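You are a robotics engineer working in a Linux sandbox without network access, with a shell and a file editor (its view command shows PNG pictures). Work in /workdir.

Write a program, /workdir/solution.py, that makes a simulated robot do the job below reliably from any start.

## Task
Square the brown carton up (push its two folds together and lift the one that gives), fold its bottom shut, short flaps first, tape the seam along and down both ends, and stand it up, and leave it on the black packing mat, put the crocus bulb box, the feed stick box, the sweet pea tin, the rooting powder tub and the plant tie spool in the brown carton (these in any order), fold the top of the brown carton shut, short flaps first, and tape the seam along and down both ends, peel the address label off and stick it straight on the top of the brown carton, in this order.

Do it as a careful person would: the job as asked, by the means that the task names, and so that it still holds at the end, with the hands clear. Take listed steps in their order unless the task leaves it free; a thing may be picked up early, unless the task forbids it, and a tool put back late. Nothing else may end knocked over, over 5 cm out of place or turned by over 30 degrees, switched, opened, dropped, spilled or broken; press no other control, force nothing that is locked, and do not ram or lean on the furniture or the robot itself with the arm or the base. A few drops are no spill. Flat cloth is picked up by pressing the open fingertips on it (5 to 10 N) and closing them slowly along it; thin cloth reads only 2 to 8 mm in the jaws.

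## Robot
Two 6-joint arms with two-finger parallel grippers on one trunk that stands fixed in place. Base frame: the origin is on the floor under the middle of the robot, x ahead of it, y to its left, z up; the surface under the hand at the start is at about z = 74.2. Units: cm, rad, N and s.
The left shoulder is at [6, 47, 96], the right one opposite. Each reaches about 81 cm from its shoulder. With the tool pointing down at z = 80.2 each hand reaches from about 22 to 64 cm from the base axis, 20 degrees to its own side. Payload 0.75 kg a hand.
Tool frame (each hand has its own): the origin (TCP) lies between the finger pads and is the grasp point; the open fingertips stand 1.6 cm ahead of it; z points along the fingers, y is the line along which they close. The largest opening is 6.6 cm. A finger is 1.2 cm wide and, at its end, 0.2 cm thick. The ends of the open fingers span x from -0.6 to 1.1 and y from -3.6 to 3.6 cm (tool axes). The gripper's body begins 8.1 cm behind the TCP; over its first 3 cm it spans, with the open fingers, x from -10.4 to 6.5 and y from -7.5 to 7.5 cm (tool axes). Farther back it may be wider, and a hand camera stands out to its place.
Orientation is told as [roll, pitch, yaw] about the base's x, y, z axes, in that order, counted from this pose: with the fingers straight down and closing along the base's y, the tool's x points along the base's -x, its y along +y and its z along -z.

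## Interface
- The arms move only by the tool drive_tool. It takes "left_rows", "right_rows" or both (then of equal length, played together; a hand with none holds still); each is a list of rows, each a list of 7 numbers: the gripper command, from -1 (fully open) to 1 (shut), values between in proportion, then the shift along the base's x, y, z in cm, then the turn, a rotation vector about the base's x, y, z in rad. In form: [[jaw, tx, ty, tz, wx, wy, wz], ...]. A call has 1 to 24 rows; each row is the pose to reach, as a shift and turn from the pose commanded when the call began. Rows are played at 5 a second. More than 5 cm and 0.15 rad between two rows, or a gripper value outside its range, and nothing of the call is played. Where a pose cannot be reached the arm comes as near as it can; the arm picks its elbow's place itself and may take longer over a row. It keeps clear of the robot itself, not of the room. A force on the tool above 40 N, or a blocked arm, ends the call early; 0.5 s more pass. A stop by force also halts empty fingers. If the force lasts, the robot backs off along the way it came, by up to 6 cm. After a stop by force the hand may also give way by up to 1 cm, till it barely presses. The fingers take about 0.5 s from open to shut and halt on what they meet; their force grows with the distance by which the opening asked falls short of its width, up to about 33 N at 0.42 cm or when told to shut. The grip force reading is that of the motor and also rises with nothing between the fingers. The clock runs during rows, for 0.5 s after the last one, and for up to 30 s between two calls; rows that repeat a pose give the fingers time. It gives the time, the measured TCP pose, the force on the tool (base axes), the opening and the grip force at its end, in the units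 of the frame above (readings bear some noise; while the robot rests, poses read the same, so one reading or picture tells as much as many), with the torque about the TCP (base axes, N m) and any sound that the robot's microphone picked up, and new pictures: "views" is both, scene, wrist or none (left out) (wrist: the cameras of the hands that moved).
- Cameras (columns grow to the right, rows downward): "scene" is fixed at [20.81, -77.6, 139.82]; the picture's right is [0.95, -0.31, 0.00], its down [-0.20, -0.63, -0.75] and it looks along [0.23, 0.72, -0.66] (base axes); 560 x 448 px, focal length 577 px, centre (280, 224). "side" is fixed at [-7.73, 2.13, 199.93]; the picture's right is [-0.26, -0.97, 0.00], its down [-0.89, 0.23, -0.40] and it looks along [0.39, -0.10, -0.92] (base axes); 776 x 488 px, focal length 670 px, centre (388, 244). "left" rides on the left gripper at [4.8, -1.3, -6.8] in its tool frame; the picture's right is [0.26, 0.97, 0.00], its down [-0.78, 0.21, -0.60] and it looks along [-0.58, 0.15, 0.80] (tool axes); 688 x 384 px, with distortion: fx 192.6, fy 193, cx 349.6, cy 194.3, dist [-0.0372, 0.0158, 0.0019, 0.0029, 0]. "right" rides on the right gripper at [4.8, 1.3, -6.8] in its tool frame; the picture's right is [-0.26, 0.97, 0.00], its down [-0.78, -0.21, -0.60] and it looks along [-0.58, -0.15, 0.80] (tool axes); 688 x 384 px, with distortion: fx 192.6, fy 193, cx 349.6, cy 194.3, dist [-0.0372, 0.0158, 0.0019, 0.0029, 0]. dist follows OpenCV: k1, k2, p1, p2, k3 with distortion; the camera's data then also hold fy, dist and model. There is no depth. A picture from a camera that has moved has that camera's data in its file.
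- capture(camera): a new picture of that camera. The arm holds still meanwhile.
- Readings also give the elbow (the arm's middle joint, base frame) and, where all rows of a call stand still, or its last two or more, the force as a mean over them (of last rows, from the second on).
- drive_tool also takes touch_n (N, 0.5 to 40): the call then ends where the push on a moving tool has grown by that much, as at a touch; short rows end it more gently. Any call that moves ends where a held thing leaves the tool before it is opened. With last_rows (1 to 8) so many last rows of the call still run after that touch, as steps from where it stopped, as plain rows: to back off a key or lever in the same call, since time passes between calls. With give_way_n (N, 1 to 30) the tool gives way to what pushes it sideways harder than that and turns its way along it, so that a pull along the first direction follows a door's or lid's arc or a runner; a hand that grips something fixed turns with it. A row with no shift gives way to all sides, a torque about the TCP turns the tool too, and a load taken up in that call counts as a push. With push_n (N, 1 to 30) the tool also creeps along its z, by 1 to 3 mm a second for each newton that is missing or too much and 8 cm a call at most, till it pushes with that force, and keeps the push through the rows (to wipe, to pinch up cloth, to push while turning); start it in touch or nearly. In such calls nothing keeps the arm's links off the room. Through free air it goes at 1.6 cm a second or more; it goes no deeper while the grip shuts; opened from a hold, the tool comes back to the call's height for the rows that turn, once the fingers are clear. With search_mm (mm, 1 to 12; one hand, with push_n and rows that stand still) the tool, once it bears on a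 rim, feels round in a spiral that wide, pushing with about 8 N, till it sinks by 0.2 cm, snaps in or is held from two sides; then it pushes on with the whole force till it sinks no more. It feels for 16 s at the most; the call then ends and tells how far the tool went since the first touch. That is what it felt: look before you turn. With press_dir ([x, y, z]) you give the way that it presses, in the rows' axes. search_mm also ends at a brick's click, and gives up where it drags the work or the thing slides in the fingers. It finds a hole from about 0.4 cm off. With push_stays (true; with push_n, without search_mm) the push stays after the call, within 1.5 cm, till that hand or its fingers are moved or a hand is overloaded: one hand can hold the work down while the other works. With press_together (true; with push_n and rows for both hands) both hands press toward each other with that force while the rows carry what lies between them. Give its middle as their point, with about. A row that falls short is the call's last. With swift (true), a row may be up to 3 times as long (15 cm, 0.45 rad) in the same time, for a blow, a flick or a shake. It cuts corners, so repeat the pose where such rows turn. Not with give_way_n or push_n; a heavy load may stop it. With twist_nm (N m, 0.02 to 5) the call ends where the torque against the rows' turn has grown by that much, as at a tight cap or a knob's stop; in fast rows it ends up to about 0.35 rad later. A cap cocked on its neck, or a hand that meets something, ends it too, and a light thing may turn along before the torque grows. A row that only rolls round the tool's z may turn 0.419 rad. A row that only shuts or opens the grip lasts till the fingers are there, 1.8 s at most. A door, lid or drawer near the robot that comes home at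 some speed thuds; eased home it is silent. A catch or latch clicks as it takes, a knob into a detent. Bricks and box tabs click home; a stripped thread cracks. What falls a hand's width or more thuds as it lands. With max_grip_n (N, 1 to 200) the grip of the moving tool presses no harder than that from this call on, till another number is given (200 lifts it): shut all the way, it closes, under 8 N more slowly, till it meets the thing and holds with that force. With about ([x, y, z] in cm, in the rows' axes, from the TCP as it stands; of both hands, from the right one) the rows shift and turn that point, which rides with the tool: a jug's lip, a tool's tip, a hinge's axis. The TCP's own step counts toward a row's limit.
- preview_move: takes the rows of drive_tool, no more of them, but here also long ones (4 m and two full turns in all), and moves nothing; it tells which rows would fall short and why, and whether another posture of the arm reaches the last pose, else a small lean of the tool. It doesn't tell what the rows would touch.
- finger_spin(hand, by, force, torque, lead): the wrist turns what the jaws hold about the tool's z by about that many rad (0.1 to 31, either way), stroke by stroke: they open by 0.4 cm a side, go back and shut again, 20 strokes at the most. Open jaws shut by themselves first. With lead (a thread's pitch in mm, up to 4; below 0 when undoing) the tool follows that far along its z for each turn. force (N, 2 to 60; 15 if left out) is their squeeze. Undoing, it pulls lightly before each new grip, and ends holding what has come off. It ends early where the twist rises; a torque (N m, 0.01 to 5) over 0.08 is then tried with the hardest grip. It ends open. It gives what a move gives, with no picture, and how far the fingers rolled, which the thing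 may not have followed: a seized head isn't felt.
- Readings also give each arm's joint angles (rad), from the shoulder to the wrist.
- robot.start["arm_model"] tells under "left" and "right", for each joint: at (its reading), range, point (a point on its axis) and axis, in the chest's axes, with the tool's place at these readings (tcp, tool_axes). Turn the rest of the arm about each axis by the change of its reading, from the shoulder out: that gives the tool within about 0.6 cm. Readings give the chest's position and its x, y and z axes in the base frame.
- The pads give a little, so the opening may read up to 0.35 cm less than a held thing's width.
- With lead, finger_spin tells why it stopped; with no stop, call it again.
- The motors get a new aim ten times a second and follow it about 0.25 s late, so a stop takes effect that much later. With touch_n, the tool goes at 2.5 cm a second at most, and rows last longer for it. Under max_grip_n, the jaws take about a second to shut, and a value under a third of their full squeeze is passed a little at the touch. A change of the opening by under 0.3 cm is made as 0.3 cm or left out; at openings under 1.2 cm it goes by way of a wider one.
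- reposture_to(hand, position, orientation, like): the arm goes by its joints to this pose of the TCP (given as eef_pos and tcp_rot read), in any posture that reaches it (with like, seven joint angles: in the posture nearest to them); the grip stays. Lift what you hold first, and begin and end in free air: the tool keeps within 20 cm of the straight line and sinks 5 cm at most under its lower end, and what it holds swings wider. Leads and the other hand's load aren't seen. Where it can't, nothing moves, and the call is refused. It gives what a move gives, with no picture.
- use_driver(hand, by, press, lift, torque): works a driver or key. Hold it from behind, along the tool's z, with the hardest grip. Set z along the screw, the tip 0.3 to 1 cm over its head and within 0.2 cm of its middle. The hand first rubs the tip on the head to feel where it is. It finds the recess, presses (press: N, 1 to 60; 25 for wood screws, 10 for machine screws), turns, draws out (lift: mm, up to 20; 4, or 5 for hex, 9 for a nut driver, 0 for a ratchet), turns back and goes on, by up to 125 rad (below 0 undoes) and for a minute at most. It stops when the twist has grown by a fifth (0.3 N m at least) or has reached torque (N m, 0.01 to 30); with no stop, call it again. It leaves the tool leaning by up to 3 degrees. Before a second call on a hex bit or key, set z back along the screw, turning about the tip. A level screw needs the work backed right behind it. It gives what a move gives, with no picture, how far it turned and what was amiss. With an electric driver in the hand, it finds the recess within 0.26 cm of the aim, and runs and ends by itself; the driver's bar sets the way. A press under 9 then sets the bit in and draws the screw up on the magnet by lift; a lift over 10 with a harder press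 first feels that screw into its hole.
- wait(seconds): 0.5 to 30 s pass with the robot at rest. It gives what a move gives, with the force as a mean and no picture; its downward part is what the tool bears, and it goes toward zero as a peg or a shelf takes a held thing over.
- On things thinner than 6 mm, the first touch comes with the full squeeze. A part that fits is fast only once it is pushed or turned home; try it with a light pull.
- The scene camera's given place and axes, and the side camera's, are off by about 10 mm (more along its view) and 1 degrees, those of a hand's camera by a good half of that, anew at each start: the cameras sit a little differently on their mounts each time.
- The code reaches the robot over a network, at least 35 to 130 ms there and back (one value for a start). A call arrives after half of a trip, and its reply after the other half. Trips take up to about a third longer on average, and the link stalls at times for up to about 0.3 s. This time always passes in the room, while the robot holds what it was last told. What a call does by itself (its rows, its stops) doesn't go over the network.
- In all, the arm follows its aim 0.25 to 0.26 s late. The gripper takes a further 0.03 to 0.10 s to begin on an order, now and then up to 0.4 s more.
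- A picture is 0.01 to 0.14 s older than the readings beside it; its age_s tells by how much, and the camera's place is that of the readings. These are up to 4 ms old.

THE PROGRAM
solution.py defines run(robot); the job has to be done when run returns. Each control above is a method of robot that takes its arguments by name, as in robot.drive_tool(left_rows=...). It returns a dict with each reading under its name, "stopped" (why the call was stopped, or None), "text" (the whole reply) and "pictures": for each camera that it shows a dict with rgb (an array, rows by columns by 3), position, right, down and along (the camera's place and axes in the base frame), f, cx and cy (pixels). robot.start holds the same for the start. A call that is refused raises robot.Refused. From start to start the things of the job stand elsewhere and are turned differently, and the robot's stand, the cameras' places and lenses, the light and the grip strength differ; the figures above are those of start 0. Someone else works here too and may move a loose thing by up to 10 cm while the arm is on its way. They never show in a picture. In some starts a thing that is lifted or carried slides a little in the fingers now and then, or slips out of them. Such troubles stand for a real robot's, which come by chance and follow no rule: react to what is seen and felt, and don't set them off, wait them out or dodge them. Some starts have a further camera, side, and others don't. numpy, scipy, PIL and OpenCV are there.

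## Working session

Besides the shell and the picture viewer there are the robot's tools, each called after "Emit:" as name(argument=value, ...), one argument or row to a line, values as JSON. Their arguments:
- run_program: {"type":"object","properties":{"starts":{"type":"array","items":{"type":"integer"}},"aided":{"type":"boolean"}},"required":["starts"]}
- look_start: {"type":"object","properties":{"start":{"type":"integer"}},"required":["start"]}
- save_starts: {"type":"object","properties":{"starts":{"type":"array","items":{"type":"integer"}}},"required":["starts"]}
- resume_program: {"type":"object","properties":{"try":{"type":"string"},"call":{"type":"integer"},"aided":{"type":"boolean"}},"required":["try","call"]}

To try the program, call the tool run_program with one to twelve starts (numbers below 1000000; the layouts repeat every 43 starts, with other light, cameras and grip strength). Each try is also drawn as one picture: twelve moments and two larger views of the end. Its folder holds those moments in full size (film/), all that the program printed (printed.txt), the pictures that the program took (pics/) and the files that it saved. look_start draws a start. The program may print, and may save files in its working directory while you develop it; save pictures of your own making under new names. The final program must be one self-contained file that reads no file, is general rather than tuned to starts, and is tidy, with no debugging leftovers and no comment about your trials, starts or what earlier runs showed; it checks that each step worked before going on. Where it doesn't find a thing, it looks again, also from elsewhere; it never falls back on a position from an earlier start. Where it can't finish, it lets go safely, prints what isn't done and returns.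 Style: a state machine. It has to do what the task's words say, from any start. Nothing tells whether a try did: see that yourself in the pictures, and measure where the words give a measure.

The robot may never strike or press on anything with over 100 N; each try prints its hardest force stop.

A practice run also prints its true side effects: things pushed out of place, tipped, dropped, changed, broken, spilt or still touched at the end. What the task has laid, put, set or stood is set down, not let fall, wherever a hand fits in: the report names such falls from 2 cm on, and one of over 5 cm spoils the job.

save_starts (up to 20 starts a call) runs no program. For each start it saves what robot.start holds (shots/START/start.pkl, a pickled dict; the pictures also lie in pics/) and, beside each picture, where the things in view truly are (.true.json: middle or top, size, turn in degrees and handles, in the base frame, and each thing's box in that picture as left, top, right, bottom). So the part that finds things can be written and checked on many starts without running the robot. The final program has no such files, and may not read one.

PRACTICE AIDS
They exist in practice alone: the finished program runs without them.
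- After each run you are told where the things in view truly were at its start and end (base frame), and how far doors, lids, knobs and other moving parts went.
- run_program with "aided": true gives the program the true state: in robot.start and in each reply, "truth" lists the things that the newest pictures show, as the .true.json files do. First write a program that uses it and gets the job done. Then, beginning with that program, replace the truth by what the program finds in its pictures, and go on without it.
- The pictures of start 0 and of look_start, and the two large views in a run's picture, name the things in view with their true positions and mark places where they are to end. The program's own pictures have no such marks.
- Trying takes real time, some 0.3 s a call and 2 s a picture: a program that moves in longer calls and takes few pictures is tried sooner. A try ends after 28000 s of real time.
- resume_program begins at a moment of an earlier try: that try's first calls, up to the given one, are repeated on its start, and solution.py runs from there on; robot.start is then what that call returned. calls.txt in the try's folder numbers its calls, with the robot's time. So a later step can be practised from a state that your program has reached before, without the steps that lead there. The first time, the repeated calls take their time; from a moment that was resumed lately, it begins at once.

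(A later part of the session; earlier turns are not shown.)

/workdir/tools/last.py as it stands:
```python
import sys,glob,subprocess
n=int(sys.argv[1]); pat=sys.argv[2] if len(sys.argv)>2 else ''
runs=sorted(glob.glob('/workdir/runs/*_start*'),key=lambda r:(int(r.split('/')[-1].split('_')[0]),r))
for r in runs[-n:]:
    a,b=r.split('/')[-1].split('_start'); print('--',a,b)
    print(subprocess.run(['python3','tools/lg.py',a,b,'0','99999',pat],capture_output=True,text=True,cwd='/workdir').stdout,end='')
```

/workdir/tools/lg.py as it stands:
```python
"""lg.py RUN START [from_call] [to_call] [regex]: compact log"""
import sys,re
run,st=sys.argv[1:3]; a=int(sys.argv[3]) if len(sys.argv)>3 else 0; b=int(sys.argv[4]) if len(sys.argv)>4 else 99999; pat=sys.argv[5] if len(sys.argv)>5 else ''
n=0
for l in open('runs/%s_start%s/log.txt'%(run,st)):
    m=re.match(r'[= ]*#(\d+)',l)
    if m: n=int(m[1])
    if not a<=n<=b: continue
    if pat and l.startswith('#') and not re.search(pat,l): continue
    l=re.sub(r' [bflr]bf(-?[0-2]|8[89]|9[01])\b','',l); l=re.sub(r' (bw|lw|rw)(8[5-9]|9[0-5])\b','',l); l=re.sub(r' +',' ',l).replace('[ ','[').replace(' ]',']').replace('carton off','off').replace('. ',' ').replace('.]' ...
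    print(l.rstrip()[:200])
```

```bash
cd /workdir && sed -n 860,945p src/70_job.py; python3 tools/last.py 2 '' | tail -110
```

```text
        right.empty_hand()
        robot.move(right, (carton.at(-8.4, 0, 1.6),), step=0.6, touching=True)
        robot.move(right, (carton.at(-12, 0, 8),), (carton.at(-14, -5, 14),))
        good_dbg('out', right, label, 'left')
        label.pose, label.base = carton.pose[:3].copy(), carton.rim + 0.4 - label.size[2]
        return 'press_label'

    def on_label(self, s, n, up, opening=3.2):
        carton = self.carton
        return Goal(carton.at(s, n, up), leaning(carton.n, 42, -carton.n), opening)

    def press_label(self):
        """Dab the label down all over with the left fingertips."""
        robot, left, carton, label = self.robot, self.left, self.carton, self.label
        robot.move(left, (None, None, ZERO), (left.wanted + 2 * Z,))
        robot.move(left, self.on_label(3, 0, 3)[:2], opening=3.2)
        before = label.centre
        for along, across in product((3.2, -3.2), (0, 2.7, -2.7)):
            place = at_height(before, carton.rim + 0.5) + label.axes @ vec(along, across, 0)
            robot.move(left, (place + 2 * Z,), (place,), (None, None, -8 * Z), step=1.5, touching=True)
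            robot.move(left, (None, None, ZERO), (place + 2.5 * Z,), step=1.5)
            good_dbg('dab', left, label)
        self.locate(label, [left])
        check(norm(label.centre - before) < 1.3, 'the label is not pressed down all over')
        check(abs(wrap(label.pose[2] - carton.pose[2], 180)) < 8, 'the label is not straight')
        return 'done'

    # ------------------------------------------------------------------------ troubles

    def draw_back(self, arm):
        """Bring a hand out of touch, the way it came and up."""
        with suppress(Failed):
            self.robot.move(arm, (None, None, ZERO), touching=True)
        if arm.width > 0.2 and not (self.in_hand and self.in_hand[0] is arm):
            self.robot.set_opening(arm, max(arm.width, 4))
        for way in (2 * Z - arm.tool[:, 2], Z, -arm.tool[:, 2]):
            try:
                return self.robot.shift(arm, unit(way) * np.clip(97 - arm.wanted[2], 0.1, 12), step=1.5)
            except Failed:
                continue

    def free_hands(self):
        """Draw the hands back, and put what one of them holds back where it was."""
        for arm in self.right, self.left:
            self.draw_back(arm)
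        if self.in_hand:
            arm, thing, taken = self.in_hand
            if thing is self.gun and arm.width > 1:
                self.put_gun_back()
            elif arm.width > 1:
                self.set_down(*taken, width=arm.width)
            self.in_hand = None
            arm.empty_hand()
            self.note(thing)
        if self.label.base == TABLE_Z:
            self.bend_right_wrist(1)
            self.park(self.left, self.right)
            for arm in self.robot.arms:
                self.robot.reposture(arm, arm.p + Z, arm.tool, 1)

    def step(self, state):
        """Run a state and give the next one. After a trouble, free the hands and try again."""
        for self.attempt in range(TRIES):
            try:
                return getattr(self, state)()
            except Failed as trouble:
                print('%s: %s' % (state, trouble))
            for _ in range(2):
                with suppress(Failed):
                    self.free_hands()
                    break
        raise Failed('it did not work in %d tries' % TRIES)


def run(robot):
    job, state = Job(robot), 'survey'
    try:
        while state != 'done':
            state = job.step(state)
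    except (Failed, robot.Refused) as trouble:
        print('Not done: %s and all after it (%s).' % (state.replace('_', ' '), trouble))
-- 176 57
== #161 t264 r0 x_seal
#164 right down l[-0.5 -0.6 0.2] F[-5 6 0] w0.0 r[-0.3 -0.2 -0.3] F[0 0 14] w6.5 _[44.7 -5.9 86.8] y138 t90 rbf93
#165 down l[-1.2 -0.3 -0.5] F[1 -2 13] w0.0 r[-0.3 -0.2 -0.3] F[1 0 13] w6.5 _[44.6 -5.8 86.8] y138 t90 rbf93
#169 held l[0.1 0.2 0.5] F[-1 3 19] w6.6 r[0.1 -0.1 -0.2] F[5 5 1] w6.6 _[44.6 -5.8 86.8] y138 t90 rbf93
#174 see carton [39.8 -11.7 -43.8 -1.2 90 90 109.4 90] q1.2 moved 0.1 off [-0.3 -0.1 1.8]_[44.6 -5.8 86.8] y138 t90 btf6 rbf93 rtf0
#178 see tape gun [62 -50.7 4.1] q1.7 moved 0.0 None
#181 gun l[0 0.2 0.5] F[0 2 18] w6.6 r[-0.1 0 -0.1] F[2 -2 4] w2.1 _[44.6 -5.8 86.8] y138 t90 rbf93 rtf0
#184 up l[0 0.1 0.5] F[0 1 19] w6.6 r[-0.4 0.1 -0.9] F[0 1 -9] w2.1 _[44.6 -5.8 86.8] y138 t90 rbf93 rtf0
#184 inhand h[-4.5 0.3 -0.5] c[4.8 -1.6 -0.1] lean 1.3 w2.08 roll 10.5
#185 tilt -50 67 l[0 0.1 0.5] F[0 1 19] w6.6 r[-0.4 0.1 -0.9] F[0 1 -9] w2.1 _[44.6 -5.8 86.8] y138 t90 rbf93 rtf0
#188 inhand h[-4.1 0.3 -0.6] c[5.2 -1.6 -0.3] lean 0.4 w2.08
#lags 12.099999999999996 [-2 -3 -3 -2 -1 1 4]
#199 [12.2 0.3 -3.3] rel [12.4 0.3 -4.2 -48.9 -0.7] F [-3 -4 -4] w2.08 off [-0.6 -0.1 1.8]
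#201 [12.1 0.3 -3.3] rel [12.3 0.3 -4.1 -48.9 -0.7] F [-1 -4 -4] w2.08 off [-0.6 -0.1 1.8]
#203 [12.1 0.4 -3.2] rel [12.3 0.2 -4.1 -48.6 -0.3] F [-2 -3 -4] w2.08 off [-0.6 -0.1 1.8]
 #204 heard rip
#205 [12 0.4 -3] rel [12.2 0.4 -4 -48.9 -0.7] F [1 -3 -4] w2.11 off [-0.6 -0.1 1.8]
 #206 heard rip
#207 [12 0.4 0.2] rel [12.3 0.6 -1.1 -48.6 -1.6] F [3 -1 -10] w2.11 off [-0.6 -0.1 1.8]
#209 [12.1 0.3 0.2] rel [12.5 0.3 -1.1 -47.9 -0.7] F [-1 1 -10] w2.11 off [-0.6 -0.1 1.8]
#212 [9.2 0.4 2.4] rel [9.8 1.1 1.6 -8.4 -3.4] F [1 0 0] w2.08 off [-0.6 -0.1 1.8]
 #213 heard rip
#214 [9.4 0.5 1.7] rel [9.4 0.1 1.3 -9.8 -0.4] F [1 2 8] w2.11 off [-0.6 -0.1 1.8]
 #215 heard rrip
#216 [3.5 0.3 1.7] rel [3.2 -0.3 1.4 -5.5 0.5] F [3 5 4] w2.11 off [-0.6 -0.1 1.8]
 #219 heard rrrip
#220 [-9.1 0.4 1.7] rel [-8.6 -0.4 1.4 25.1 1.1] F [4 -4 5] w2.11 off [-0.6 0 1.8]
 #223 heard rip
#224 [-14.8 0.3 -0.6] rel [-14.2 -0.8 -0.7 67 1.6] F [6 -6 -2] w2.11 off [-0.7 0.1 1.8]
#lags 12.699999999999998 [-2 -1 2 4 7]
#232 [-12.3 0.1 -0.9] rel [-12.9 -1 -1.3 67.6 1.6] F [2 -4 -4] w2.11 off [0.2 0.2 1.8]
#234 [-12.3 0.1 -0.9] rel [-13 -1.1 -1.4 66.9 2] F [-1 -3 -5] w2.11 off [0.2 0.2 1.8]
#236 [-12.2 0.2 -0.7] rel [-13 -1.1 -1.5 66.4 2.4] F [-1 -2 -4] w2.14 off [0.2 0.2 1.8]
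#238 [-12.2 0.2 -0.7] rel [-12.9 -1.1 -1.3 67 2.4] F [-1 -3 -4] w2.14 off [0.2 0.2 1.8]
#240 [-12.2 0.2 -0.6] rel [-12.9 -1.1 -1.4 66.4 2.4] F [-4 -2 -4] w2.14 off [0.2 0.2 1.8]
 #241 heard rip
#242 [-12.1 0.2 -0.5] rel [-13 -1.1 -1.5 65.8 2.4] F [-1 -3 -4] w2.17 off [0.2 0.2 1.8]
 #243 heard rip
#244 [-11.4 0.3 -3.2] rel [-12.9 -1.8 -5.1 63.4 4.5] F [-6 0 0] w2.26 off [0.2 0.2 1.8]
#246 [-12.3 0.2 -3.9] rel [-14 -1.9 -6 60.7 4.1] F [-1 1 -2] w2.26 off [0.2 0.2 1.8]
 #247 heard snap
#249 [-22 0.4 4.1] rel [-24.3 0.2 3.2 18.1 0.6] F [-1 0 -8] w2.23 off [0.2 0.2 1.8]
end #255 t396 real 110
-- 177 64
== #585 t973 r0 x_seal
 #588 MOVED brown carton by [-0.7 -0.9 0 1 0] in seal>fold_long_flaps
#588 right down l[-0.7 -0.2 -0.5] F[0 1 2] w0.0 r[-0.4 -0.4 -0.4] F[2 3 10] w6.6 _[31.9 -16.3 79.4] y133 t90 btf-19 ftf90 ltf95 rtf92
#589 down l[-1.5 -0.3 -0.7] F[-1 0 13] w0.0 r[-0.4 -0.4 -0.4] F[2 3 8] w6.6 _[31.9 -16.3 79.4] y133 t90 btf90 ftf90 ltf95 rtf92
#593 held l[0.5 0.2 0.2] F[-1 4 16] w6.6 r[0 0.1 -0.1] F[7 4 -1] w6.6 _[31.9 -16.3 79.4] y133 t90 btf90 ftf90 ltf95 rtf92
#598 see carton [37.5 -11 -47.3 -3.5 90 90 135.9 90] q1.8 moved 0.6 off [0 0 0.3]_[31.9 -16.3 79.4] y133 t90 btf90 ftf90 ltf95 rtf92
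#602 see tape gun [57.2 -40.1 5.8] q1.7 moved 0.2 None
#607 gun l[0.4 0.1 0.2] F[-1 3 15] w6.6 r[0.2 -0.1 -0] F[0 2 6] w2.6 _[31.9 -16.3 79.4] y133 t90 btf90 ftf90 ltf95 rtf92
#610 up l[0.4 0 0.2] F[-1 2 14] w6.6 r[-0.1 -0.1 -0.6] F[-1 1 -8] w2.2 _[31.9 -16.3 79.4] y133 t90 btf90 ftf90 ltf95 rtf92
#610 inhand h[-4.4 -0.1 -1.1] c[4.9 -2 -1.1] lean -1.1 w2.17 roll 10.5
#611 tilt -50 61 l[0.4 0 0.2] F[-1 2 14] w6.6 r[-0.1 -0.1 -0.6] F[-1 1 -8] w2.2 _[31.9 -16.3 79.4] y133 t90 btf90 ftf90 ltf95 rtf92
#614 inhand h[-4.4 -0.1 -1.2] c[4.9 -2.1 -0.8] lean 1.3 w2.17
#lags 11.799999999999995 [-2 -2 -2 -1 -2 0 3 6]
 #625 heard rip
#626 [12.2 0.2 -3] rel [12.4 0.2 -4.2 -48.3 -1.6] F [-1 -4 -3] w2.17 off [-0.1 0 0.3]
#628 [12.2 0.2 0.1] rel [12.5 0.2 -1.1 -48.7 -1.6] F [7 6 -10] w2.17 off [-0.1 0 0.3]
 #629 heard rip
#630 [12.1 0.2 0.4] rel [12.4 0.1 -0.8 -48.7 -1.6] F [7 5 -10] w2.17 off [-0.1 0 0.3]
#632 [12.2 0 0.3] rel [12.5 -0.1 -1 -48 -1.2] F [3 5 -8] w2.17 off [-0.1 0 0.3]
#635 [9.3 0.3 2.2] rel [10.1 0.3 1.3 -8.2 -2.2] F [1 2 0] w2.17 off [-0.1 0 0.3]
 #636 heard rip
#637 [9.6 0.4 2] rel [10 0.2 1.2 -8.6 -1.8] F [2 2 8] w2.17 off [-0.1 0 0.3]
 #638 heard rrip
#639 [3.6 0.4 1.8] rel [3.9 -0.4 1.2 -4.2 0.6] F [3 3 4] w2.17 off [-0.1 0 0.3]
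 #642 heard rrrrip
#643 [-9 0.5 1.6] rel [-8.2 -0.8 1.2 25.2 2.5] F [5 -5 5] w2.17 off [-0.1 0 0.3]
 #646 heard rip
#647 [-14.7 0.3 -0.5] rel [-13.8 -0.9 -0.5 61.5 2.9] F [7 -5 -1] w2.17 off [-0.1 0 0.3]
#lags 12.699999999999998 [-1 1 4 7 9]
#655 [-12.5 0 -0.9] rel [-13 -1.9 -1.3 60.7 4.7] F [3 -4 -3] w2.17 off [0.7 0 0.3]
#657 [-12 0.1 -0.7] rel [-13 -4.5 -1.6 59.7 13.3] F [3 -3 -3] w2.21 off [0.7 0 0.3]
#659 [-11.8 0.1 -0.6] rel [-13 -4.5 -1.6 59.7 13.3] F [0 -1 -5] w2.17 off [0.7 0 0.3]
#661 [-11.7 0.1 -0.5] rel [-13.1 -5 -1.6 59.4 15.2] F [2 -5 -2] w2.17 off [0.7 0 0.3]
#663 [-11.7 0.2 -0.4] rel [-13.1 -5 -1.6 59.4 15.2] F [0 -4 -4] w2.17 off [0.7 0 0.3]
#665 [-11.6 0.2 -0.4] rel [-13 -5.2 -1.4 60 16.1] F [3 -4 -2] w2.17 off [0.7 0 0.3]
#667 [-12.8 0.1 -0.9] rel [-14.2 -5 -1.9 57.6 14.2] F [5 -5 -3] w2.17 off [0.7 0 0.3]
#669 [-11.6 -1.1 -1.3] rel [-12.9 -6.5 -2.3 59.4 16] F [-8 6 -10] w2.17 off [0.7 0 0.3]
#671 [-11.6 -1.2 -1.2] rel [-13 -6.5 -2.2 59.2 15.7] F [-9 5 -11] w2.17 off [0.7 0 0.3]
#673 [-11.6 -1.3 -1.2] rel [-13 -6.3 -2.2 59.4 15.2] F [-7 5 -9] w2.17 off [0.7 0 0.3]
#675 [-11.5 -1.3 -1.1] rel [-12.9 -6.6 -2.2 59.4 16] F [-5 3 -8] w2.19 off [0.7 0 0.3]
#677 [-11.5 -1.3 -1.1] rel [-13 -6.6 -2.2 58.8 15.9] F [-7 2 -8] w2.19 off [0.7 0 0.3]
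#679 [-11.5 -1.3 -1] rel [-12.9 -6.5 -2.1 59.5 15.5] F [-8 5 -9] w2.21 off [0.7 0 0.3]
#681 [-12.6 -1.4 -1.5] rel [-14 -6.5 -2.5 57.6 14.2] F [-3 3 -8] w2.21 off [0.7 0 0.3]
#683 [-11.6 1.6 -0.5] rel [-13 -3.8 -1.6 58.1 15.6] F [3 -7 -1] w2.21 off [0.7 0 0.3]
#685 [-11.6 1.7 -0.4] rel [-13.1 -3.7 -1.7 58.1 15.6] F [2 -6 -1] w2.21 off [0.7 0 0.3]
#687 [-11.6 1.7 -0.4] rel [-13 -3.7 -1.5 58.6 15.7] F [2 -6 -2] w2.21 off [0.7 0 0.3]
#689 [-11.6 1.7 -0.4] rel [-13 -3.7 -1.5 58.6 15.7] F [-1 -2 -4] w2.21 off [0.7 0 0.3]
#691 [-11.6 1.7 -0.4] rel [-13 -3.7 -1.5 58.6 15.7] F [0 -5 -3] w2.21 off [0.7 0 0.3]
#693 [-11.5 1.7 -0.3] rel [-13 -3.6 -1.6 58.1 15.6] F [1 -5 -2] w2.21 off [0.7 0 0.3]
#695 [-12.4 1.9 -0.8] rel [-13.9 -3.3 -1.9 56.7 14.4] F [4 -4 -2] w2.21 off [0.7 0 0.3]
FAILED the tape does not catch
 #697 heard snap
end #705 t1128 real 132
```

```bash
cd /workdir && ls runs | tail -32 | tr '\n' ' '; for r in 167 168 169 170 174; do for d in runs/${r}_start*; do echo "-- $d"; python3 tools/lg.py $r ${d##*start} 0 9999 'rel \[(-|3|9|10)|inhand' | grep -v heard | cut -c1-100 | head -16; done; done
```

```text
157_start54 158_start48 159_start54 160_start48 161_start52 162_start54 163_start54 164_start52 165_start56 166_start54 167_start54 168_start52 169_start44 170_start48 171_start44 172_start45 172_start49 172_start51 172_start55 172_start57 172_start59 172_start60 172_start61 172_start62 172_start63 172_start64 172_start65 173_start57 174_start61 175_start57 176_start57 177_start64 -- runs/167_start54
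== #108 t198 r0 x_seal
 #111 MOVED brown carton by [-0.7 -0.7 0 1 0] in seal>fold_long_flaps
#155 [-9.1 0.5 1.7] rel [-8.6 0.8 1.5 25.5 -0.7] F [4 -4 4] w2.10 off [0.2 -1 -0.1]
#159 [-15.1 0.3 -0.5] rel [-14.5 0 -0.4 61.5 0.4] F [5 -5 -2] w2.10 off [0.2 -0.7 -0.1]
#167 [-12.9 0.5 -0.7] rel [-13.7 0.2 -0.9 60.8 -0] F [6 -5 -2] w2.10 off [1.1 -0.7 -0.1]
#169 [-12.4 0.2 -3.7] rel [-13.2 -0.6 -4.2 60.2 1.7] F [6 -3 -2] w1.99 off [1.1 -0.7 -0.1]
end #177 t324 real 101
-- runs/168_start52
== #109 t194 r0 x_seal
#156 [-9 0.5 1.8] rel [-8.4 -0.1 1.4 24.7 0.2] F [4 -4 5] w2.19 off [-0.2 0.4 1.9]
#160 [-14.9 0.6 -0.6] rel [-14.3 -0.2 -0.8 67 0.7] F [6 -5 -2] w2.19 off [-0.1 0.5 1.9]
#168 [-12.9 0.5 -0.6] rel [-13.4 -0.6 -1.2 65.6 1.5] F [7 -5 -2] w2.19 off [0.7 0.6 1.9]
#170 [-12.5 0.4 -3.6] rel [-13.2 -0.9 -4.3 65.2 1.9] F [5 -4 -2] w2.20 off [0.7 0.6 1.9]
end #178 t318 real 99
-- runs/169_start44
== #110 t198 r0 x_seal
#157 [-9.1 0.7 1.9] rel [-9.2 0.4 1.4 24 0.4] F [4 -4 4] w2.06 off [-0.1 -0.1 2]
#161 [-15 0.3 -0.4] rel [-14.6 0 -0.7 67 1.3] F [7 -5 -1] w2.06 off [-0.1 0.1 2]
#170 [-13.3 0.3 -0.6] rel [-14.1 -0.4 -1.4 65.1 2.1] F [7 -5 -2] w2.08 off [0.5 0.1 2]
#172 [-12.4 0.4 -3.6] rel [-13.2 -0.5 -4.5 65.2 2.6] F [6 -4 -2] w2.10 off [0.5 0.1 2]
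end #180 t325 real 95
-- runs/170_start48
== #157 t273 r0 x_seal
 #160 MOVED brown carton by [-0.8 -0.8 0 0 0] in seal>fold_long_flaps
#203 [-9.1 0.6 1.7] rel [-8.4 0 1.4 24.4 0.5] F [5 -4 4] w2.06 off [0.1 0 0.7]
#207 [-14.9 0.5 -0.6] rel [-14.3 0.1 -0.7 60.2 -0.2] F [8 -5 -3] w2.10 off [0.1 0.2 0.7]
#215 [-13 0.4 -0.7] rel [-13.5 -0.4 -1 59.6 0.6] F [7 -4 -2] w2.10 off [1.1 0.3 0.7]
 #217 MOVED brown carton by [-0.1 0.9 0 0 0] in seal>tape_seam>tape_end
#217 [-12.4 0.5 -3.9] rel [-13 -0.6 -4.4 58.9 1.1] F [5 -4 -1] w2.10 off [1 0.3 0.7]
end #224 t398 real 93
-- runs/174_start61
== #518 t920 r0 x_seal
 #521 MOVED brown carton by [-0.7 -0.6 0 0 0] in seal>fold_long_flaps
#541 inhand h[-4.5 -0.2 -1.2] c[4.8 -1.9 -0.9] lean 0.3 w2.10 roll 10.5
#564 [-9.1 0.4 1.4] rel [-8.3 -0.1 1.2 24.8 0.5] F [5 -4 4] w2.07 off [-0.2 -0.1 0.3]
#568 [-14.9 0.4 -0.8] rel [-14.1 0 -0.6 60.7 0.2] F [5 -5 0] w2.07 off [-0.2 -0.1 0.3]
#576 [-13.1 0.5 -0.7] rel [-13.6 0 -1.1 59 0.2] F [6 -5 -2] w2.10 off [0.7 -0.1 0.3]
#578 [-12.4 0.5 -3.7] rel [-13.1 0.1 -4.4 58.1 0.3] F [7 -4 -1] w2.13 off [0.7 -0.1 0.3]
end #585 t1043 real 104
```

```bash
cd /workdir && for d in runs/144_start* runs/172_start*; do echo "-- $d"; grep -E "STOP|^[a-z_]+: |Traceback|MOVED (red|the|croc|feed|sweet|root|plant)" $d/log.txt | cut -c1-170 | head -14; done
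```

```text
-- runs/144_start119
  #123 STOP stopped in row 1 (right hand): the held thing left the tool; the commanded pose is now the measured one
seal: a long flap has sprung up
  #178 MOVED red tape gun by [  4.3   2.    0.  -19.    0. ] in seal>take_gun
  #452 STOP stopped in row 1 (right hand): the held thing left the tool; the commanded pose is now the measured one
  #553 MOVED crocus bulb box by [ 3.9 16.6  0.  52.   0. ] in slide_over>slide_carton
  #553 MOVED feed stick box by [-1.7 17.5  0.  53.   0. ] in slide_over>slide_carton
  #553 MOVED sweet pea tin by [-1.6 17.2  0.  55.   0. ] in slide_over>slide_carton
  #553 MOVED rooting powder tub by [ 3.6 15.8  0.  55.   0. ] in slide_over>slide_carton
  #553 MOVED plant tie spool by [-1.7 17.5  0.  55.   0. ] in slide_over>slide_carton
-- runs/144_start43
  #37 STOP stopped in row 8 (left hand): the held thing left the tool; the commanded pose is now the measured one
make_room: an arm was stopped (stopped in row 8 (left hand): the held thing left the tool; the commanded pose is now the measured one)
make_room: the crocus bulb box has moved
  #166 STOP stopped in row 1 (right hand): the held thing left the tool; the commanded pose is now the measured one
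  #178 STOP stopped in row 1 (right hand): the held thing left the tool; the commanded pose is now the measured one
  #491 STOP stopped in row 1 (right hand): the held thing left the tool; the commanded pose is now the measured one
  #503 STOP stopped in row 1 (right hand): the held thing left the tool; the commanded pose is now the measured one
seal: the tape does not stick along the seam
-- runs/144_start44
  #91 STOP stopped in row 1 (right hand): the held thing left the tool; the commanded pose is now the measured one
seal: a long flap has sprung up
seal: the tape does not stick to an end wall
seal: the carton did not slide along
seal: the carton did not slide along
seal: the carton did not slide along
seal: the carton did not slide along
Traceback Failed it did not work in 6 tries [('step', 2097)]
-- runs/144_start46
square_up: a finger slipped over a fold
  #190 STOP stopped in row 1 (right hand): the held thing left the tool; the commanded pose is now the measured one
seal: a long flap has sprung up
  #329 MOVED feed stick box by [-4.8  3.4  0.   3.   0. ] in pick_up>hover_over>travel
pack: the feed stick box has moved
  #556 STOP stopped in row 1 (right hand): the held thing left the tool; the commanded pose is now the measured one
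  #639 MOVED crocus bulb box by [ 3.2 13.6 -0.1 54.   3. ] in slide_over>slide_carton
  #639 MOVED feed stick box by [-3.6 15.4  0.  54.   0. ] in slide_over>slide_carton
  #639 MOVED sweet pea tin by [-3.4 15.3  0.  54.   0. ] in slide_over>slide_carton
  #639 MOVED rooting powder tub by [ 2.2 14.3  0.1 54.   0. ] in slide_over>slide_carton
  #639 MOVED plant tie spool by [-3.5 15.5  0.  54.   0. ] in slide_over>slide_carton
-- runs/144_start48
  #138 STOP stopped in row 1 (right hand): the held thing left the tool; the commanded pose is now the measured one
  #150 STOP stopped in row 1 (right hand): the held thing left the tool; the commanded pose is now the measured one
seal: the tape does not stick to an end wall
seal: the tape does not stick to an end wall
seal: the tape does not stick to an end wall
seal: the tape does not stick to an end wall
seal: the tape does not stick to an end wall
seal: the carton did not slide along
Traceback Failed it did not work in 6 tries [('step', 2097)]
-- runs/144_start50
seal: the tape does not stick to an end wall
seal: the carton did not slide along
seal: the carton did not slide along
seal: the carton did not slide along
seal: the carton did not slide along
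seal: the carton did not slide along
Traceback Failed it did not work in 6 tries [('step', 2097)]
-- runs/144_start52
  #90 STOP stopped in row 1 (right hand): the held thing left the tool; the commanded pose is now the measured one
seal: the tape gun sits askew in the hand
seal: a long flap has sprung up
seal: the tape gun sits askew in the hand
seal: the tape does not stick to an end wall
seal: the tape does not stick to an end wall
  #658 STOP stopped in row 1 (right hand): the held thing left the tool; the commanded pose is now the measured one
seal: the tape does not stick along the seam
seal: the tape does not stick to an end wall
seal: the tape does not stick to an end wall
  #959 MOVED crocus bulb box by [ 3.3 14.9  0.  58.   0. ] in slide_over>slide_carton
  #959 MOVED feed stick box by [-3.2 17.   0.1 58.   0. ] in slide_over>slide_carton
  #959 MOVED sweet pea tin by [-2.9 16.8  0.1 58.   0. ] in slide_over>slide_carton
  #959 MOVED rooting powder tub by [ 2.4 14.8  0.  58.   0. ] in slide_over>slide_carton
-- runs/144_start53
  #110 STOP stopped in row 1 (right hand): the held thing left the tool; the commanded pose is now the measured one
seal: a long flap has sprung up
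  #306 STOP stopped in row 3 (left hand): the held thing left the tool; the commanded pose is now the measured one
pack: an arm was stopped (stopped in row 3 (left hand): the held thing left the tool; the commanded pose is now the measured one)
pack: the right arm cannot reach [30. 14. 76.]
  #405 MOVED rooting powder tub by [ 3.  -1.3  0.   0.   0. ] in pick_up>hover_over>travel
  #406 MOVED rooting powder tub by [ 1.9 -0.8  0.   0.   0. ] in bring>pick_up>hover_over
pack: the rooting powder tub has moved
  #407 MOVED rooting powder tub by [ 3.5 -1.5  0.   0.   0. ] in free_hands>draw_back>set_opening
pack: the rooting powder tub has moved
  #507 STOP stopped in row 1 (right hand): the held thing left the tool; the commanded pose is now the measured one
  #598 MOVED feed stick box by [-3.3  5.9  0.  56.   0. ] in slide_over>slide_carton
  #598 MOVED plant tie spool by [-2.5  7.1  0.  55.   0. ] in slide_over>slide_carton
-- runs/144_start54
seal: the tape does not stick along the seam
  #481 STOP stopped in row 1 (right hand): the held thing left the tool; the commanded pose is now the measured one
  #493 STOP stopped in row 1 (right hand): the held thing left the tool; the commanded pose is now the measured one
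seal: the tape does not stick to an end wall
seal: the tape does not stick to an end wall
seal: the carton did not slide along
seal: the carton did not slide along
seal: the carton did not slide along
seal: the carton did not slide along
Traceback Failed it did not work in 6 tries [('step', 2097)]
-- runs/144_start56
  #94 STOP stopped in row 1 (right hand): the held thing left the tool; the commanded pose is now the measured one
seal: a long flap has sprung up
seal: the tape gun sits askew in the hand
seal: the tape does not stick to an end wall
seal: the tape does not stick to an end wall
seal: the carton did not slide along
seal: the carton did not slide along
Traceback Failed it did not work in 6 tries [('step', 2097)]
-- runs/144_start58
seal: a long flap has sprung up
  #414 MOVED plant tie spool by [ -7.    0.6   0.  -67.    0. ] in pick_up>hover_over>travel
  #416 MOVED plant tie spool by [ -2.9   0.2   0.  -17.    0. ] in bring>pick_up>hover_over
pack: the plant tie spool is not where it was
  #457 MOVED feed stick box by [ 0.7  0.6 -0.2 -3.   0. ] in pack>set_down>set_opening
  #468 STOP stopped in row 1 (right hand): the held thing left the tool; the commanded pose is now the measured one
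  #566 MOVED feed stick box by [-2.6 11.8  0.1 59.   1. ] in slide_over>slide_carton
  #566 MOVED sweet pea tin by [-1.5 11.7  0.1 59.   1. ] in slide_over>slide_carton
  #566 MOVED plant tie spool by [-2.3 11.6  0.1 59.   1. ] in slide_over>slide_carton
-- runs/144_start90
  #142 STOP stopped in row 1 (right hand): the held thing left the tool; the commanded pose is now the measured one
  #154 STOP stopped in row 1 (right hand): the held thing left the tool; the commanded pose is now the measured one
seal: a long flap has sprung up
seal: the tape does not stick to an end wall
  #556 STOP stopped in row 1 (right hand): the held thing left the tool; the commanded pose is now the measured one
  #568 STOP stopped in row 1 (right hand): the held thing left the tool; the commanded pose is now the measured one
-- runs/172_start45
  #203 STOP stopped in row 1 (right hand): the held thing left the tool; the commanded pose is now the measured one
fold_short_flaps: a short flap still stands
fold_short_flaps: a short flap still stands
  #585 STOP stopped in row 1 (right hand): the held thing left the tool; the commanded pose is now the measured one
fold_short_flaps: a short flap still stands
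fold_short_flaps: a short flap still stands
  #637 STOP stopped in row 1 (right hand): the held thing left the tool; the commanded pose is now the measured one
fold_short_flaps: a short flap still stands
  #663 STOP stopped in row 1 (right hand): the held thing left the tool; the commanded pose is now the measured one
fold_short_flaps: a short flap still stands
Traceback Failed it did not work in 6 tries [('step', 2122)]
-- runs/172_start49
  #480 STOP stopped in row 1 (right hand): the held thing left the tool; the commanded pose is now the measured one
-- runs/172_start51
  #30 MOVED crocus bulb box by [ 4.3  4.7  0.  -1.   0. ] in pick_up>hover_over>travel
make_room: the crocus bulb box has moved
  #475 STOP stopped in row 1 (right hand): the held thing left the tool; the commanded pose is now the measured one
-- runs/172_start55
  #161 STOP stopped in row 1 (right hand): the held thing left the tool; the commanded pose is now the measured one
  #495 STOP stopped in row 1 (right hand): the held thing left the tool; the commanded pose is now the measured one
  #508 STOP stopped in row 1 (right hand): the held thing left the tool; the commanded pose is now the measured one
-- runs/172_start57
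  #140 STOP stopped in row 1 (right hand): the held thing left the tool; the commanded pose is now the measured one
  #153 STOP stopped in row 1 (right hand): the held thing left the tool; the commanded pose is now the measured one
seal: the tape does not stick to an end wall
seal: the tape does not stick to an end wall
seal: the tape does not catch on an end wall
seal: the tape does not stick to an end wall
seal: the tape does not stick to an end wall
seal: the tape does not catch on an end wall
Traceback Failed it did not work in 6 tries [('step', 2122)]
-- runs/172_start59
  #30 MOVED crocus bulb box by [4.5 5.8 0.  1.  0. ] in pick_up>hover_over>travel
  #31 MOVED crocus bulb box by [1.1 1.5 0.  0.  0. ] in bring>pick_up>hover_over
make_room: the crocus bulb box has moved
  #141 STOP stopped in row 1 (right hand): the held thing left the tool; the commanded pose is now the measured one
  #154 STOP stopped in row 1 (right hand): the held thing left the tool; the commanded pose is now the measured one
seal: the tape does not stick to an end wall
  #504 MOVED rooting powder tub by [-0.8  0.3 -0.3  3.   0. ] in pack>pick_up>set_opening
  #563 STOP stopped in row 1 (right hand): the held thing left the tool; the commanded pose is now the measured one
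  #576 STOP stopped in row 1 (right hand): the held thing left the tool; the commanded pose is now the measured one
-- runs/172_start60
  #131 STOP stopped in row 1 (right hand): the held thing left the tool; the commanded pose is now the measured one
pack: the plant tie spool is not where it was
pack: the plant tie spool is not where it was
pack: the plant tie spool is not where it was
pack: the plant tie spool is not where it was
pack: the plant tie spool is not where it was
pack: the plant tie spool is not where it was
Traceback Failed it did not work in 6 tries [('step', 2122)]
-- runs/172_start61
  #169 STOP stopped in row 1 (right hand): the held thing left the tool; the commanded pose is now the measured one
put_gun_away: the left arm cannot reach [49. -4. 98.]
  #497 STOP stopped in row 1 (right hand): the held thing left the tool; the commanded pose is now the measured one
  #510 STOP stopped in row 1 (right hand): the held thing left the tool; the commanded pose is now the measured one
  #540 MOVED red tape gun by [ 0.2 -0.9  0.  -1.   0. ] in seal>take_gun>set_opening
seal: the tape does not stick to an end wall
seal: the tape does not stick along the seam
seal: the tape does not stick to an end wall
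-- runs/172_start62
  #484 STOP stopped in row 1 (right hand): the held thing left the tool; the commanded pose is now the measured one
fold_short_flaps: a short flap still stands
  #510 STOP stopped in row 1 (right hand): the held thing left the tool; the commanded pose is now the measured one
fold_short_flaps: a short flap still stands
  #536 STOP stopped in row 1 (right hand): the held thing left the tool; the commanded pose is now the measured one
fold_short_flaps: a short flap still stands
fold_short_flaps: a short flap still stands
  #588 STOP stopped in row 1 (right hand): the held thing left the tool; the commanded pose is now the measured one
fold_short_flaps: a short flap still stands
fold_short_flaps: a short flap still stands
Traceback Failed it did not work in 6 tries [('step', 2122)]
-- runs/172_start63
  #155 STOP stopped in row 1 (right hand): the held thing left the tool; the commanded pose is now the measured one
  #304 MOVED feed stick box by [-0.1  5.1  0.   7.  -1. ] in pick_up>hover_over>travel
pack: the feed stick box has moved
  #397 STOP stopped in row 1 (left hand): the held thing left the tool; the commanded pose is now the measured one
pack: an arm was stopped (stopped in row 1 (left hand): the held thing left the tool; the commanded pose is now the measured one)
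pack: the sweet pea tin has moved
  #550 STOP stopped in row 1 (right hand): the held thing left the tool; the commanded pose is now the measured one
  #563 STOP stopped in row 1 (right hand): the held thing left the tool; the commanded pose is now the measured one
seal: the tape does not stick along the seam
seal: the tape does not catch on an end wall
-- runs/172_start64
square_up: a finger slipped over a fold
square_up: a finger slipped over a fold
  #330 MOVED feed stick box by [ 5.7  2.9  0.  -1.   0. ] in pick_up>hover_over>travel
  #331 MOVED feed stick box by [1.1 0.6 0.  1.  2. ] in pack>pick_up>hover_over
pack: the feed stick box has moved
  #332 MOVED feed stick box by [1.7 0.8 0.  2.  0. ] in free_hands>draw_back
  #388 STOP stopped in row 3 (left hand): the held thing left the tool; the commanded pose is now the measured one
pack: an arm was stopped (stopped in row 3 (left hand): the held thing left the tool; the commanded pose is now the measured one)
  #564 STOP stopped in row 1 (right hand): the held thing left the tool; the commanded pose is now the measured one
  #577 STOP stopped in row 1 (right hand): the held thing left the tool; the commanded pose is now the measured one
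seal: the roller finds no end wall
  #634 STOP stopped in row 9 (right hand): the held thing left the tool; the commanded pose is now the measured one
seal: the tape gun is not to be seen
seal: the tape gun is not to be seen
-- runs/172_start65
  #32 MOVED feed stick box by [ 5.8 -1.3  0.   1.   0. ] in move_aside>bring>pick_up
make_room: a finger has landed on the feed stick box
make_room: the feed stick box has moved
```

```bash
cd /workdir && python3 tools/lg.py 172 64 585 700 | cut -c1-170 | head -70; sed -n 1,200p src/60_things.py
```

```text
#585 see carton [38.1 -10 -47.9 -3.1 90 114.9 -38.6 -39.1] q1.6 moved 0.1 off [0.4 0.1 -0.1]_[32.7 -15.4 79.4] y132 t90 btf-38 ftf-37 ltf95 rtf92
== #585 t976 r850 seal
 #588 MOVED brown carton by [0 -1 -0.1 4 0] in seal>fold_long_flaps
#598 see carton [37.5 -11 -47.2 -3.6 90 90 137.2 90] q1.8 moved 0.5 off [0 0.1 0.2]_[32 -16.2 79.4] y133 t90 btf90 ftf90 ltf95 rtf92
#602 see tape gun [57.2 -40.4 5] q1.7 moved 0.5 None
 #611 MOVED brown carton by [-2.8 1.6 0 -8 0] in seal>tape_seam>travel
seal: the roller finds no end wall
 #634 STOP stopped in row 9 (right hand): the held thing left the tool
#649 see carton [35.4 -9.8 -54.3 -2.6 90 90 49.9 57] q1.7 moved 2.4 off [0.5 0 -0.7]_[29.4 -14.6 79.4] y125 t90 btf53 ftf53 ltf95 rtf92
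 #651 MOVED brown carton by [2 0 0 10 0] in seal>straighten>slide_carton
#656 see carton [36.4 -8.9 -44.9 -3.1 90 90 53.4 57.3] q1.7 moved 0.1 off [0.4 0 -0.1]_[31.2 -14.6 79.4] y135 t90 btf53 ftf53 ltf95 rtf92
#669 see carton [36.5 -8.9 -45.5 -4 90 90 142 90] q1.8 moved 1.6 off [0.3 -0.1 0.5]_[31.2 -14.6 79.4] y135 t90 btf90 ftf90 ltf95 rtf92
#673 see tape gun [47.1 -43.2 36] q0.0 moved 10.4 None
#674 see tape gun [46.9 -43 38.1] q0.0 moved 10.6 None
#674 see tape gun [46.8 -43.8 34.2] q0.0 moved 10.9 None
#674 see tape gun [66.5 -31.1 117.1] q0.9 moved 0.5 None
#676 see tape gun [63 -43.9 0.8] q0.0 moved 6.9 None
#677 see tape gun [44.9 -42.9 33.7] q0.0 moved 12.5 None
#677 see tape gun [44.4 -43.2 33.6] q0.0 moved 13.0 None
#677 see tape gun [66.5 -31.1 117.1] q0.9 moved 0.4 None
#679 see tape gun [63.1 -43.9 2.8] q0.0 moved 6.9 None
#680 see tape gun [47.3 -43.3 36.3] q0.0 moved 10.3 None
#680 see tape gun [50.2 -54.6 117.9] q0.6 moved 15.9 None
#680 see tape gun [66.4 -31.1 117.2] q0.9 moved 1.0 None
#682 see tape gun [63.1 -44 1.1] q0.0 moved 7.0 None
#683 see tape gun [45.9 -43 34.3] q0.0 moved 11.5 None
#683 see tape gun [45.6 -43.2 34.4] q0.0 moved 12.0 None
#683 see tape gun [66.5 -31.1 117.2] q0.9 moved 1.1 None
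seal: the tape gun is not to be seen
#699 see carton [36.4 -8.9 -45 -3 90 90 53.1 57.9] q1.7 moved 0.1 off [0.4 -0.1 -0]_[31.2 -14.6 79.4] y135 t90 btf53 ftf53 ltf95 rtf92
# ---------------------------------------------------------------------------- the things

CARD = dict(card=1, tape=1, yellow=0)


class Thing:
    """A thing made of parts (palette, faces in its own axes), and the pose (x, y, yaw) it was last seen at."""

    slack = (8,)                        # degrees of doubt in its angles for each cm in its place

    def __init__(self, name, size, parts, period=180.0, middle=(0, 0), least=0.4):
        self.name, self.size, self.period, self.middle, self.least = name, vec(*size), period, vec(*middle, 0), least
        self.palettes, self.faces = zip(*parts)
        self.pose, self.base, self.least_area = None, TABLE_Z, 0.4 * size[0] * size[1]
        if not period:
            self.slack = (0,)

    @property
    def axes(self):
        return about(Z, self.pose[2])

    @property
    def place(self):
        return vec(*self.pose[:3], self.base)

    @property
    def flat(self):
        return self.size[2] < 2

    @property
    def centre(self):
        return vec(*self.pose[:2], self.base + self.size[2] / 2) + self.axes @ self.middle

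    def shapes(self, poses):
        return [posed(faces + self.base * Z, poses) for faces in self.faces]

    def solid(self):
        return Solid(self.centre, self.size, self.axes, round=not self.period)

    def refine(self, views, guess, spread, judge=min, **options):
        """The pose near the guess that fits best, and how well: above 1 if it is the thing.

        `judge` picks the part that counts; on the carton that is the last, which has the thing's own colour.
        """
        pose, contrasts, areas = fit(views, self.palettes, self.shapes, guess, spread * vec(1, 1, *self.slack), **options)
        marks = contrasts / self.least
        return pose, min(marks[-1] if self.base > MAT_Z else judge(marks), areas.max() / self.least_area)

    def track(self, views, guess=None, spread=1.0, **options):
        """Look for the thing near a guess, by default where it was; True if it is seen there."""
        pose, quality = self.refine(views, self.pose if guess is None else guess, spread, **options)
        if quality > 1:
            self.take(pose)
        return quality > 1

    def take(self, pose):
        self.pose = pose

    def find(self, views, box, taken=()):
        """Look for the thing anywhere in the box (x0, x1, y0, y1), except on the taken solids."""
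        if self.faces[0] is None:
            guesses = [self.pose + np.pad(way, (0, len(self.pose) - 2)) for way in product((-7, 0, 7), repeat=2)]
            best = max((self.refine(views, guess, 2, rounds=8) for guess in guesses), key=lambda result: result[1])
            return self.track(views, best[0])
        heights = [self.base + faces[..., 2].max() for faces in self.faces]
        best = (None, 0.0)
        for place in likely_places(views, self.palettes, heights, min(self.size[:2]), box, taken, 3):
            for yaw in np.arange(0, self.period or 1, 60):
                trial = self.refine(views, (*(place - about(Z, yaw)[:2] @ self.middle), yaw), 2, rounds=8)
                best = max(best, trial, key=lambda result: result[1])
            if best[1] > 1.3:
                break
        return best[1] > 0.5 and self.track(views, (*best[0][:2], wrap(best[0][2], self.period or 1)), 0.6)


def printed_box(name, colour, size):
    faces = block((-size[0] / 2, size[0] / 2), (-size[1] / 2, size[1] / 2), (0, size[2]))
    return Thing(name, size, [({colour: 1, 'pale': 1, 'dark': 0}, faces), ({colour: 1}, faces)], least=0.18)


def goods():
    """What goes into the carton, in the order of packing."""
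    return [printed_box('feed stick box', 'yellow', (10, 4.5, 2.4)),
            printed_box('crocus bulb box', 'purple', (9, 5.5, 4)),
            printed_box('sweet pea tin', 'blue', (7.5, 5, 2.2)),
            Thing('rooting powder tub', (4.4, 4.4, 4), [(dict(red=1), drum(2.2, (3.2, 4)))], period=0),
            Thing('plant tie spool', (4.5, 4.5, 4), [(dict(card=1), drum(2.25, (3.7, 4))),
                                                     (dict(twine=1), drum(2.0, (0.3, 3.7)))], period=0, least=(0.25, 0.08))]


class TapeGun(Thing):
    """The gun as it lies on its side. Its origin is the roller and its handle points along -x."""

    HUB = vec(-10.3, 6.35, 0)

    def __init__(self):
        red = np.concatenate([block((-29.2, -16.3), (2.55, 4.55), (1.5, 4.45)), drum(3.6, (5.3, 5.5), 12) + self.HUB])
        super().__init__('tape gun', (31, 5.6, 5.6), [(dict(red=1), red)], period=360, middle=(-14, 2), least=0.5)
        self.least_area = 35

    def solid(self):
        hub = vec(*self.pose[:2], self.centre[2]) + self.axes @ self.HUB
        return Solids([super().solid(), Solid(hub, (11.2, 11.2, 5.6), round=True)])


def packing_mat():
    mat = Thing('mat', (30, 44, 0.2), [(dict(dark=1, card=0.3), block((-15, 15), (-22, 22), (0, 0.2))[5:])], least=0.2)
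    mat.slack = (0.5,)
    return mat


def address_label():
    faces = block((-5.7, 5.7), (-3.8, 3.8), (0, 7.5))[5:]
    return Thing('label', (11.4, 7.6, 7.5), [(dict(pale=1, dark=-0.6), faces)])


def flat_carton():
    """Its x runs from the bottom flaps to the top flaps; its two folds lie at the ends of y."""
    faces = np.concatenate([block((-12.55, 12.55), (-18.2, 18.2), (0.2, 1.1)), block((-5, 5), (-18.6, 18.6), (0.2, 1.1))])
    return Thing('carton', (25, 37, 1.3), [(CARD, faces)], least=0.5)


class Tube(Thing):
    """The carton on its front wall. Its pose is that wall's, and the angle at which the end walls rise."""

    slack = (3, 6)

    def __init__(self, pose):
        super().__init__('carton', (25, 30, 16), [(CARD, None)], least=0.55)
        self.pose = pose

    def shapes(self, poses):
        rise = 15.35 * (np.outer(sin(poses[:, 3]), Z) - np.outer(cos(poses[:, 3]), Y))
        ring = np.stack([0 * rise + 11.2 * Y, 0 * rise - 11.2 * Y, rise - 11.2 * Y, rise + 11.2 * Y], 1) + (MAT_Z + 0.2) * Z
        ahead = np.roll(ring, 1, 1)
        return [posed(np.stack([ring - 12.55 * X, ring + 12.55 * X, ahead + 12.55 * X, ahead - 12.55 * X], 2), poses)]

    @property
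    def back_wall(self):
        return vec(*self.pose[:2], MAT_Z + 0.2) + self.axes @ (15.35 * vec(0, -cos(self.pose[3]), sin(self.pose[3])))

    def solid(self):
        return Solid(at_height((self.back_wall[:2] + self.pose[:2]) / 2, 82), (25, 23 + 15 * abs(cos(self.pose[3])), 16), self.axes)


HALF_LENGTH, HALF_WIDTH, FLAP = 11.35, 7.85, 7.5
UPRIGHT_RIM, UPTURNED_RIM = 84.6, 91.8


class Carton(Thing):
    """The carton as it stands. Its pose also has its skew and how far its four upper flaps lean in.

    Its own axes are e along the seam, n across it, and z; the flaps are those at +e, -e, +n and -n.
    """

    def __init__(self, rim, pose):
        super().__init__('carton', (2 * HALF_LENGTH, 2 * HALF_WIDTH, rim - TABLE_Z), [(CARD, None)], least=0.5)
        self.rim, self.pose, self.flaps_seen = rim, vec(*pose), None

    def take(self, pose):
        """Outlines tell the flaps' angles only roughly, so these are kept apart."""
        self.pose[:4], self.flaps_seen = pose[:4], pose[4:]

    @property
    def e(self):
        return azimuth(self.pose[2])

    @property
    def n(self):
        return azimuth(self.pose[2] + 90)

    @property
    def flaps(self):
        return self.pose[4:]

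    @property
    def slack(self):
        return (3, 3, *np.where(self.flaps == 90, 0, 10))

    def at(self, s=0.0, n=0.0, up=0.0):
        """A point told from the middle of the rim."""
        return vec(*self.pose[:2], self.rim + up) + s * self.e + n * self.n

    def shapes(self, poses):
        body = block((-HALF_LENGTH, HALF_LENGTH), (-HALF_WIDTH, HALF_WIDTH), (MAT_Z + 0.1, self.rim))
        faces = list(np.repeat(body[:4 if self.rim == UPTURNED_RIM else 5, None], len(poses), 1))
        for angle, out, far, half, up in zip(poses[:, 4:].T, (X, -X, Y, -Y), (11.25, 11.25, 7.75, 7.75),
                                             (7.15, 7.15, 10.65, 10.65), (0, 0, 0.35, 0.35)):
            ends = out * far + (self.rim + up) * Z + np.outer([1, -1, -1, 1], np.cross(Z, out)) * half
            faces.append(ends + (np.outer(cos(angle), Z) - np.outer(sin(angle), out))[:, None] * vec(0, 0, FLAP, FLAP)[:, None])
        faces = np.stack(faces, 1)
        faces[..., 0] += faces[..., 1] * sin(poses[:, 3, None, None])
        return [posed(faces, poses)]

    def solid(self):
        flaps = [Solid(face.mean(0), (norm(face[1] - face[0]), 1.5, FLAP), frame(face[2] - face[1], face[1] - face[0]))
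                 for face in self.shapes(self.pose[None])[0][0, -4:]]
        return Solids([super().solid()] + flaps)
```

```bash
cd /workdir && ls runs/177_start64/ runs/177_start64/pics | head -80 | tr '\n' ' '; cat tools/pic.py; grep -n "" runs/177_start64/gun.txt | sed -n '9,12p' | cut -c1-900
```

```text
runs/177_start64/: calls.txt ends.png film film.png fit598_carton.png fit602_tape.png gun.txt log.txt pics printed.txt solution.py states.pkl times.pkl  runs/177_start64/pics: 637_side.json 637_side.png 648_scene.json 648_scene.png 649_right.json 649_right.png 650_left.json 650_left.png 651_side.json 651_side.png 655_right.json 655_right.png 664_right.json 664_right.png 668_right.json 668_right.png 679_scene.json 679_scene.png 681_scene.json 681_scene.png 683_scene.json 683_scene.png 685_scene.json 685_scene.png 688_scene.json 688_scene.png 690_scene.json 690_scene.png 692_scene.json 692_scene.png 696_scene.json 696_scene.png 700_scene.json 700_scene.png 708_scene.json 708_scene.png 710_scene.json 710_scene.png 712_scene.json 712_scene.png 714_scene.json 714_scene.png 716_scene.json 716_scene.png 718_scene.json 718_scene.png 720_scene.json 720_scene.png 722_scene.json 722_scene.png 724_scene.json 724_scene.png 726_scene.json 726_scene.png 728_scene.json 728_scene.png 730_scene.json 730_scene.png 732_scene.json 732_scene.png 734_scene.json 734_scene.png 736_scene.json 736_scene.png """pic.py RUN START cam x y z halfsize_cm px cols call...: crops round a point of pictures taken at calls -> tmp/a.png"""
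import sys,glob,cv2,numpy as np,json,re
run,st,cam=sys.argv[1:4]; P=np.array(list(map(float,sys.argv[4:7]))); H=float(sys.argv[7]); px=int(sys.argv[8]); cols=int(sys.argv[9]); calls=list(map(int,sys.argv[10:]))
d='runs/%s_start%s/'%(run,st)
C=[l.split() for l in open(d+'calls.txt') if re.match(r'\d',l)]
caps=[int(c[0]) for c in C if c[3]=='capture']
fs=sorted((int(f.split('/')[-1].split('_')[0]),f) for f in glob.glob(d+'pics/*.png')); fs=[f for k,f in fs if k>0]
m=dict(zip(caps[::-1],fs[::-1])); ims=[]; ks=[]
for c in calls:
    k=min((k for k in m if cam=='any' or cam in m[k].split('/')[-1]),key=lambda k:abs(k-c)); ks.append(k)
    j=json.load(open(m[k][:-3]+'json')); im=cv2.imread(m[k])
    v=P-j['position']; z=v@j['along']; u=int(j['cx']+j['f']*(v@j['right'])/z); w=int(j['cy']+j['f']*(v@j['down'])/z); h=int(j['f']*H/z)
    im=cv2.copyMakeBorder(im,400,400,400,400,0)
    ims.append(cv2.resize(im[w+400-h:w+400+h,u+400-h:u+400+h],(px,px),interpolation=cv2.INTER_CUBIC))
while len(ims)%cols: ims.append(0*ims[0])
print(ks); cv2.imwrite('tmp/a.png',np.vstack([np.hstack(ims[i:i+cols]) for i in range(0,len(ims),cols)]))
9:(647, {'name': 'red tape gun', 'centre': [21.2, 6.3, 95.3], 'size': [30.7, 12.5, 5.8], 'yaw': -50.0, 'tilt': 93, 'foot_top_z': [82.4, 108.3], 'handles': [[15.4, 13.3, 98.3]]}, {'name': 'brown carton', 'centre': [31.9, -16.3, 79.4], 'size': [22.0, 10.1, 0.4], 'yaw': 133.0, 'tilt': 90, 'foot_top_z': [74.4, 84.5]}, [18.334844149408706, 10.95196241844526, 96.18406582888174], [[0.5896645741011787, -0.2586535965961907, 0.765110454129292], [-0.642760795539226, 0.42332316731344855, 0.638479487323979], [-0.4890339965358816, -0.8682717391367545, 0.08336628364379689]], [37.59270543122789, -11.125563992719512, -47.27746474585272, -3.501457935846706, 90.0, 90.0, 90.0, 90.0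], 84.6)
10:(655, {'name': 'red tape gun', 'centre': [21.5, 5.2, 94.6], 'size': [30.7, 12.5, 5.8], 'yaw': -52.0, 'tilt': 93, 'foot_top_z': [81.4, 107.7], 'handles': [[16.0, 12.3, 97.7]]}, {'name': 'brown carton', 'centre': [31.9, -16.3, 79.4], 'size': [22.0, 10.1, 0.4], 'yaw': 133.0, 'tilt': 90, 'foot_top_z': [74.4, 84.5]}, [18.798666235134686, 9.807446884618845, 95.54289800524252], [[0.6002932238708621, -0.25404929849995234, 0.7583580943765355], [-0.644585618067707, 0.4076378114532412, 0.6467926991346488], [-0.47345266537954883, -0.8770919955200212, 0.08094569191566962]], [37.03275380008362, -10.519228897867114, -47.27746474585272, -3.501457935846706, 90.0, 90.0, 90.0, 90.0], 84.6)
11:(657, {'name': 'red tape gun', 'centre': [21.3, 4.8, 94.5], 'size': [30.7, 12.5, 5.8], 'yaw': -61.0, 'tilt': 94, 'foot_top_z': [81.3, 107.8], 'handles': [[17.0, 12.7, 97.7]]}, {'name': 'brown carton', 'centre': [31.9, -16.3, 79.4], 'size': [22.0, 10.1, 0.4], 'yaw': 133.0, 'tilt': 90, 'foot_top_z': [74.4, 84.5]}, [19.383972143562982, 9.705439148070663, 95.55968829853029], [[0.5927243869153614, -0.24307477427135343, 0.7678492399349893], [-0.657910911267179, 0.40379842125437687, 0.6356886563625807], [-0.46457618749931545, -0.881964562272999, 0.07941962542846123]], [37.03275380008362, -10.519228897867114, -47.27746474585272, -3.501457935846706, 90.0, 90.0, 90.0, 90.0], 84.6)
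12:(659, {'name': 'red tape gun', 'centre': [21.3, 4.8, 94.5], 'size': [30.7, 12.5, 5.8], 'yaw': -61.0, 'tilt': 94, 'foot_top_z': [81.3, 107.7], 'handles': [[17.0, 12.7, 97.7]]}, {'name': 'brown carton', 'centre': [31.9, -16.3, 79.4], 'size': [22.0, 10.1, 0.4], 'yaw': 133.0, 'tilt': 90, 'foot_top_z': [74.4, 84.5]}, [19.475087151915872, 9.686943429110318, 95.54895097910321], [[0.5927722422098449, -0.2408527430206126, 0.7685122152867581], [-0.6609792133881724, 0.3996996350038513, 0.6350958047779411], [-0.46013861860776845, -0.8844377637557285, 0.07773219222754123]], [37.03275380008362, -10.519228897867114, -47.27746474585272, -3.501457935846706, 90.0, 90.0, 90.0, 90.0], 84.6)
```

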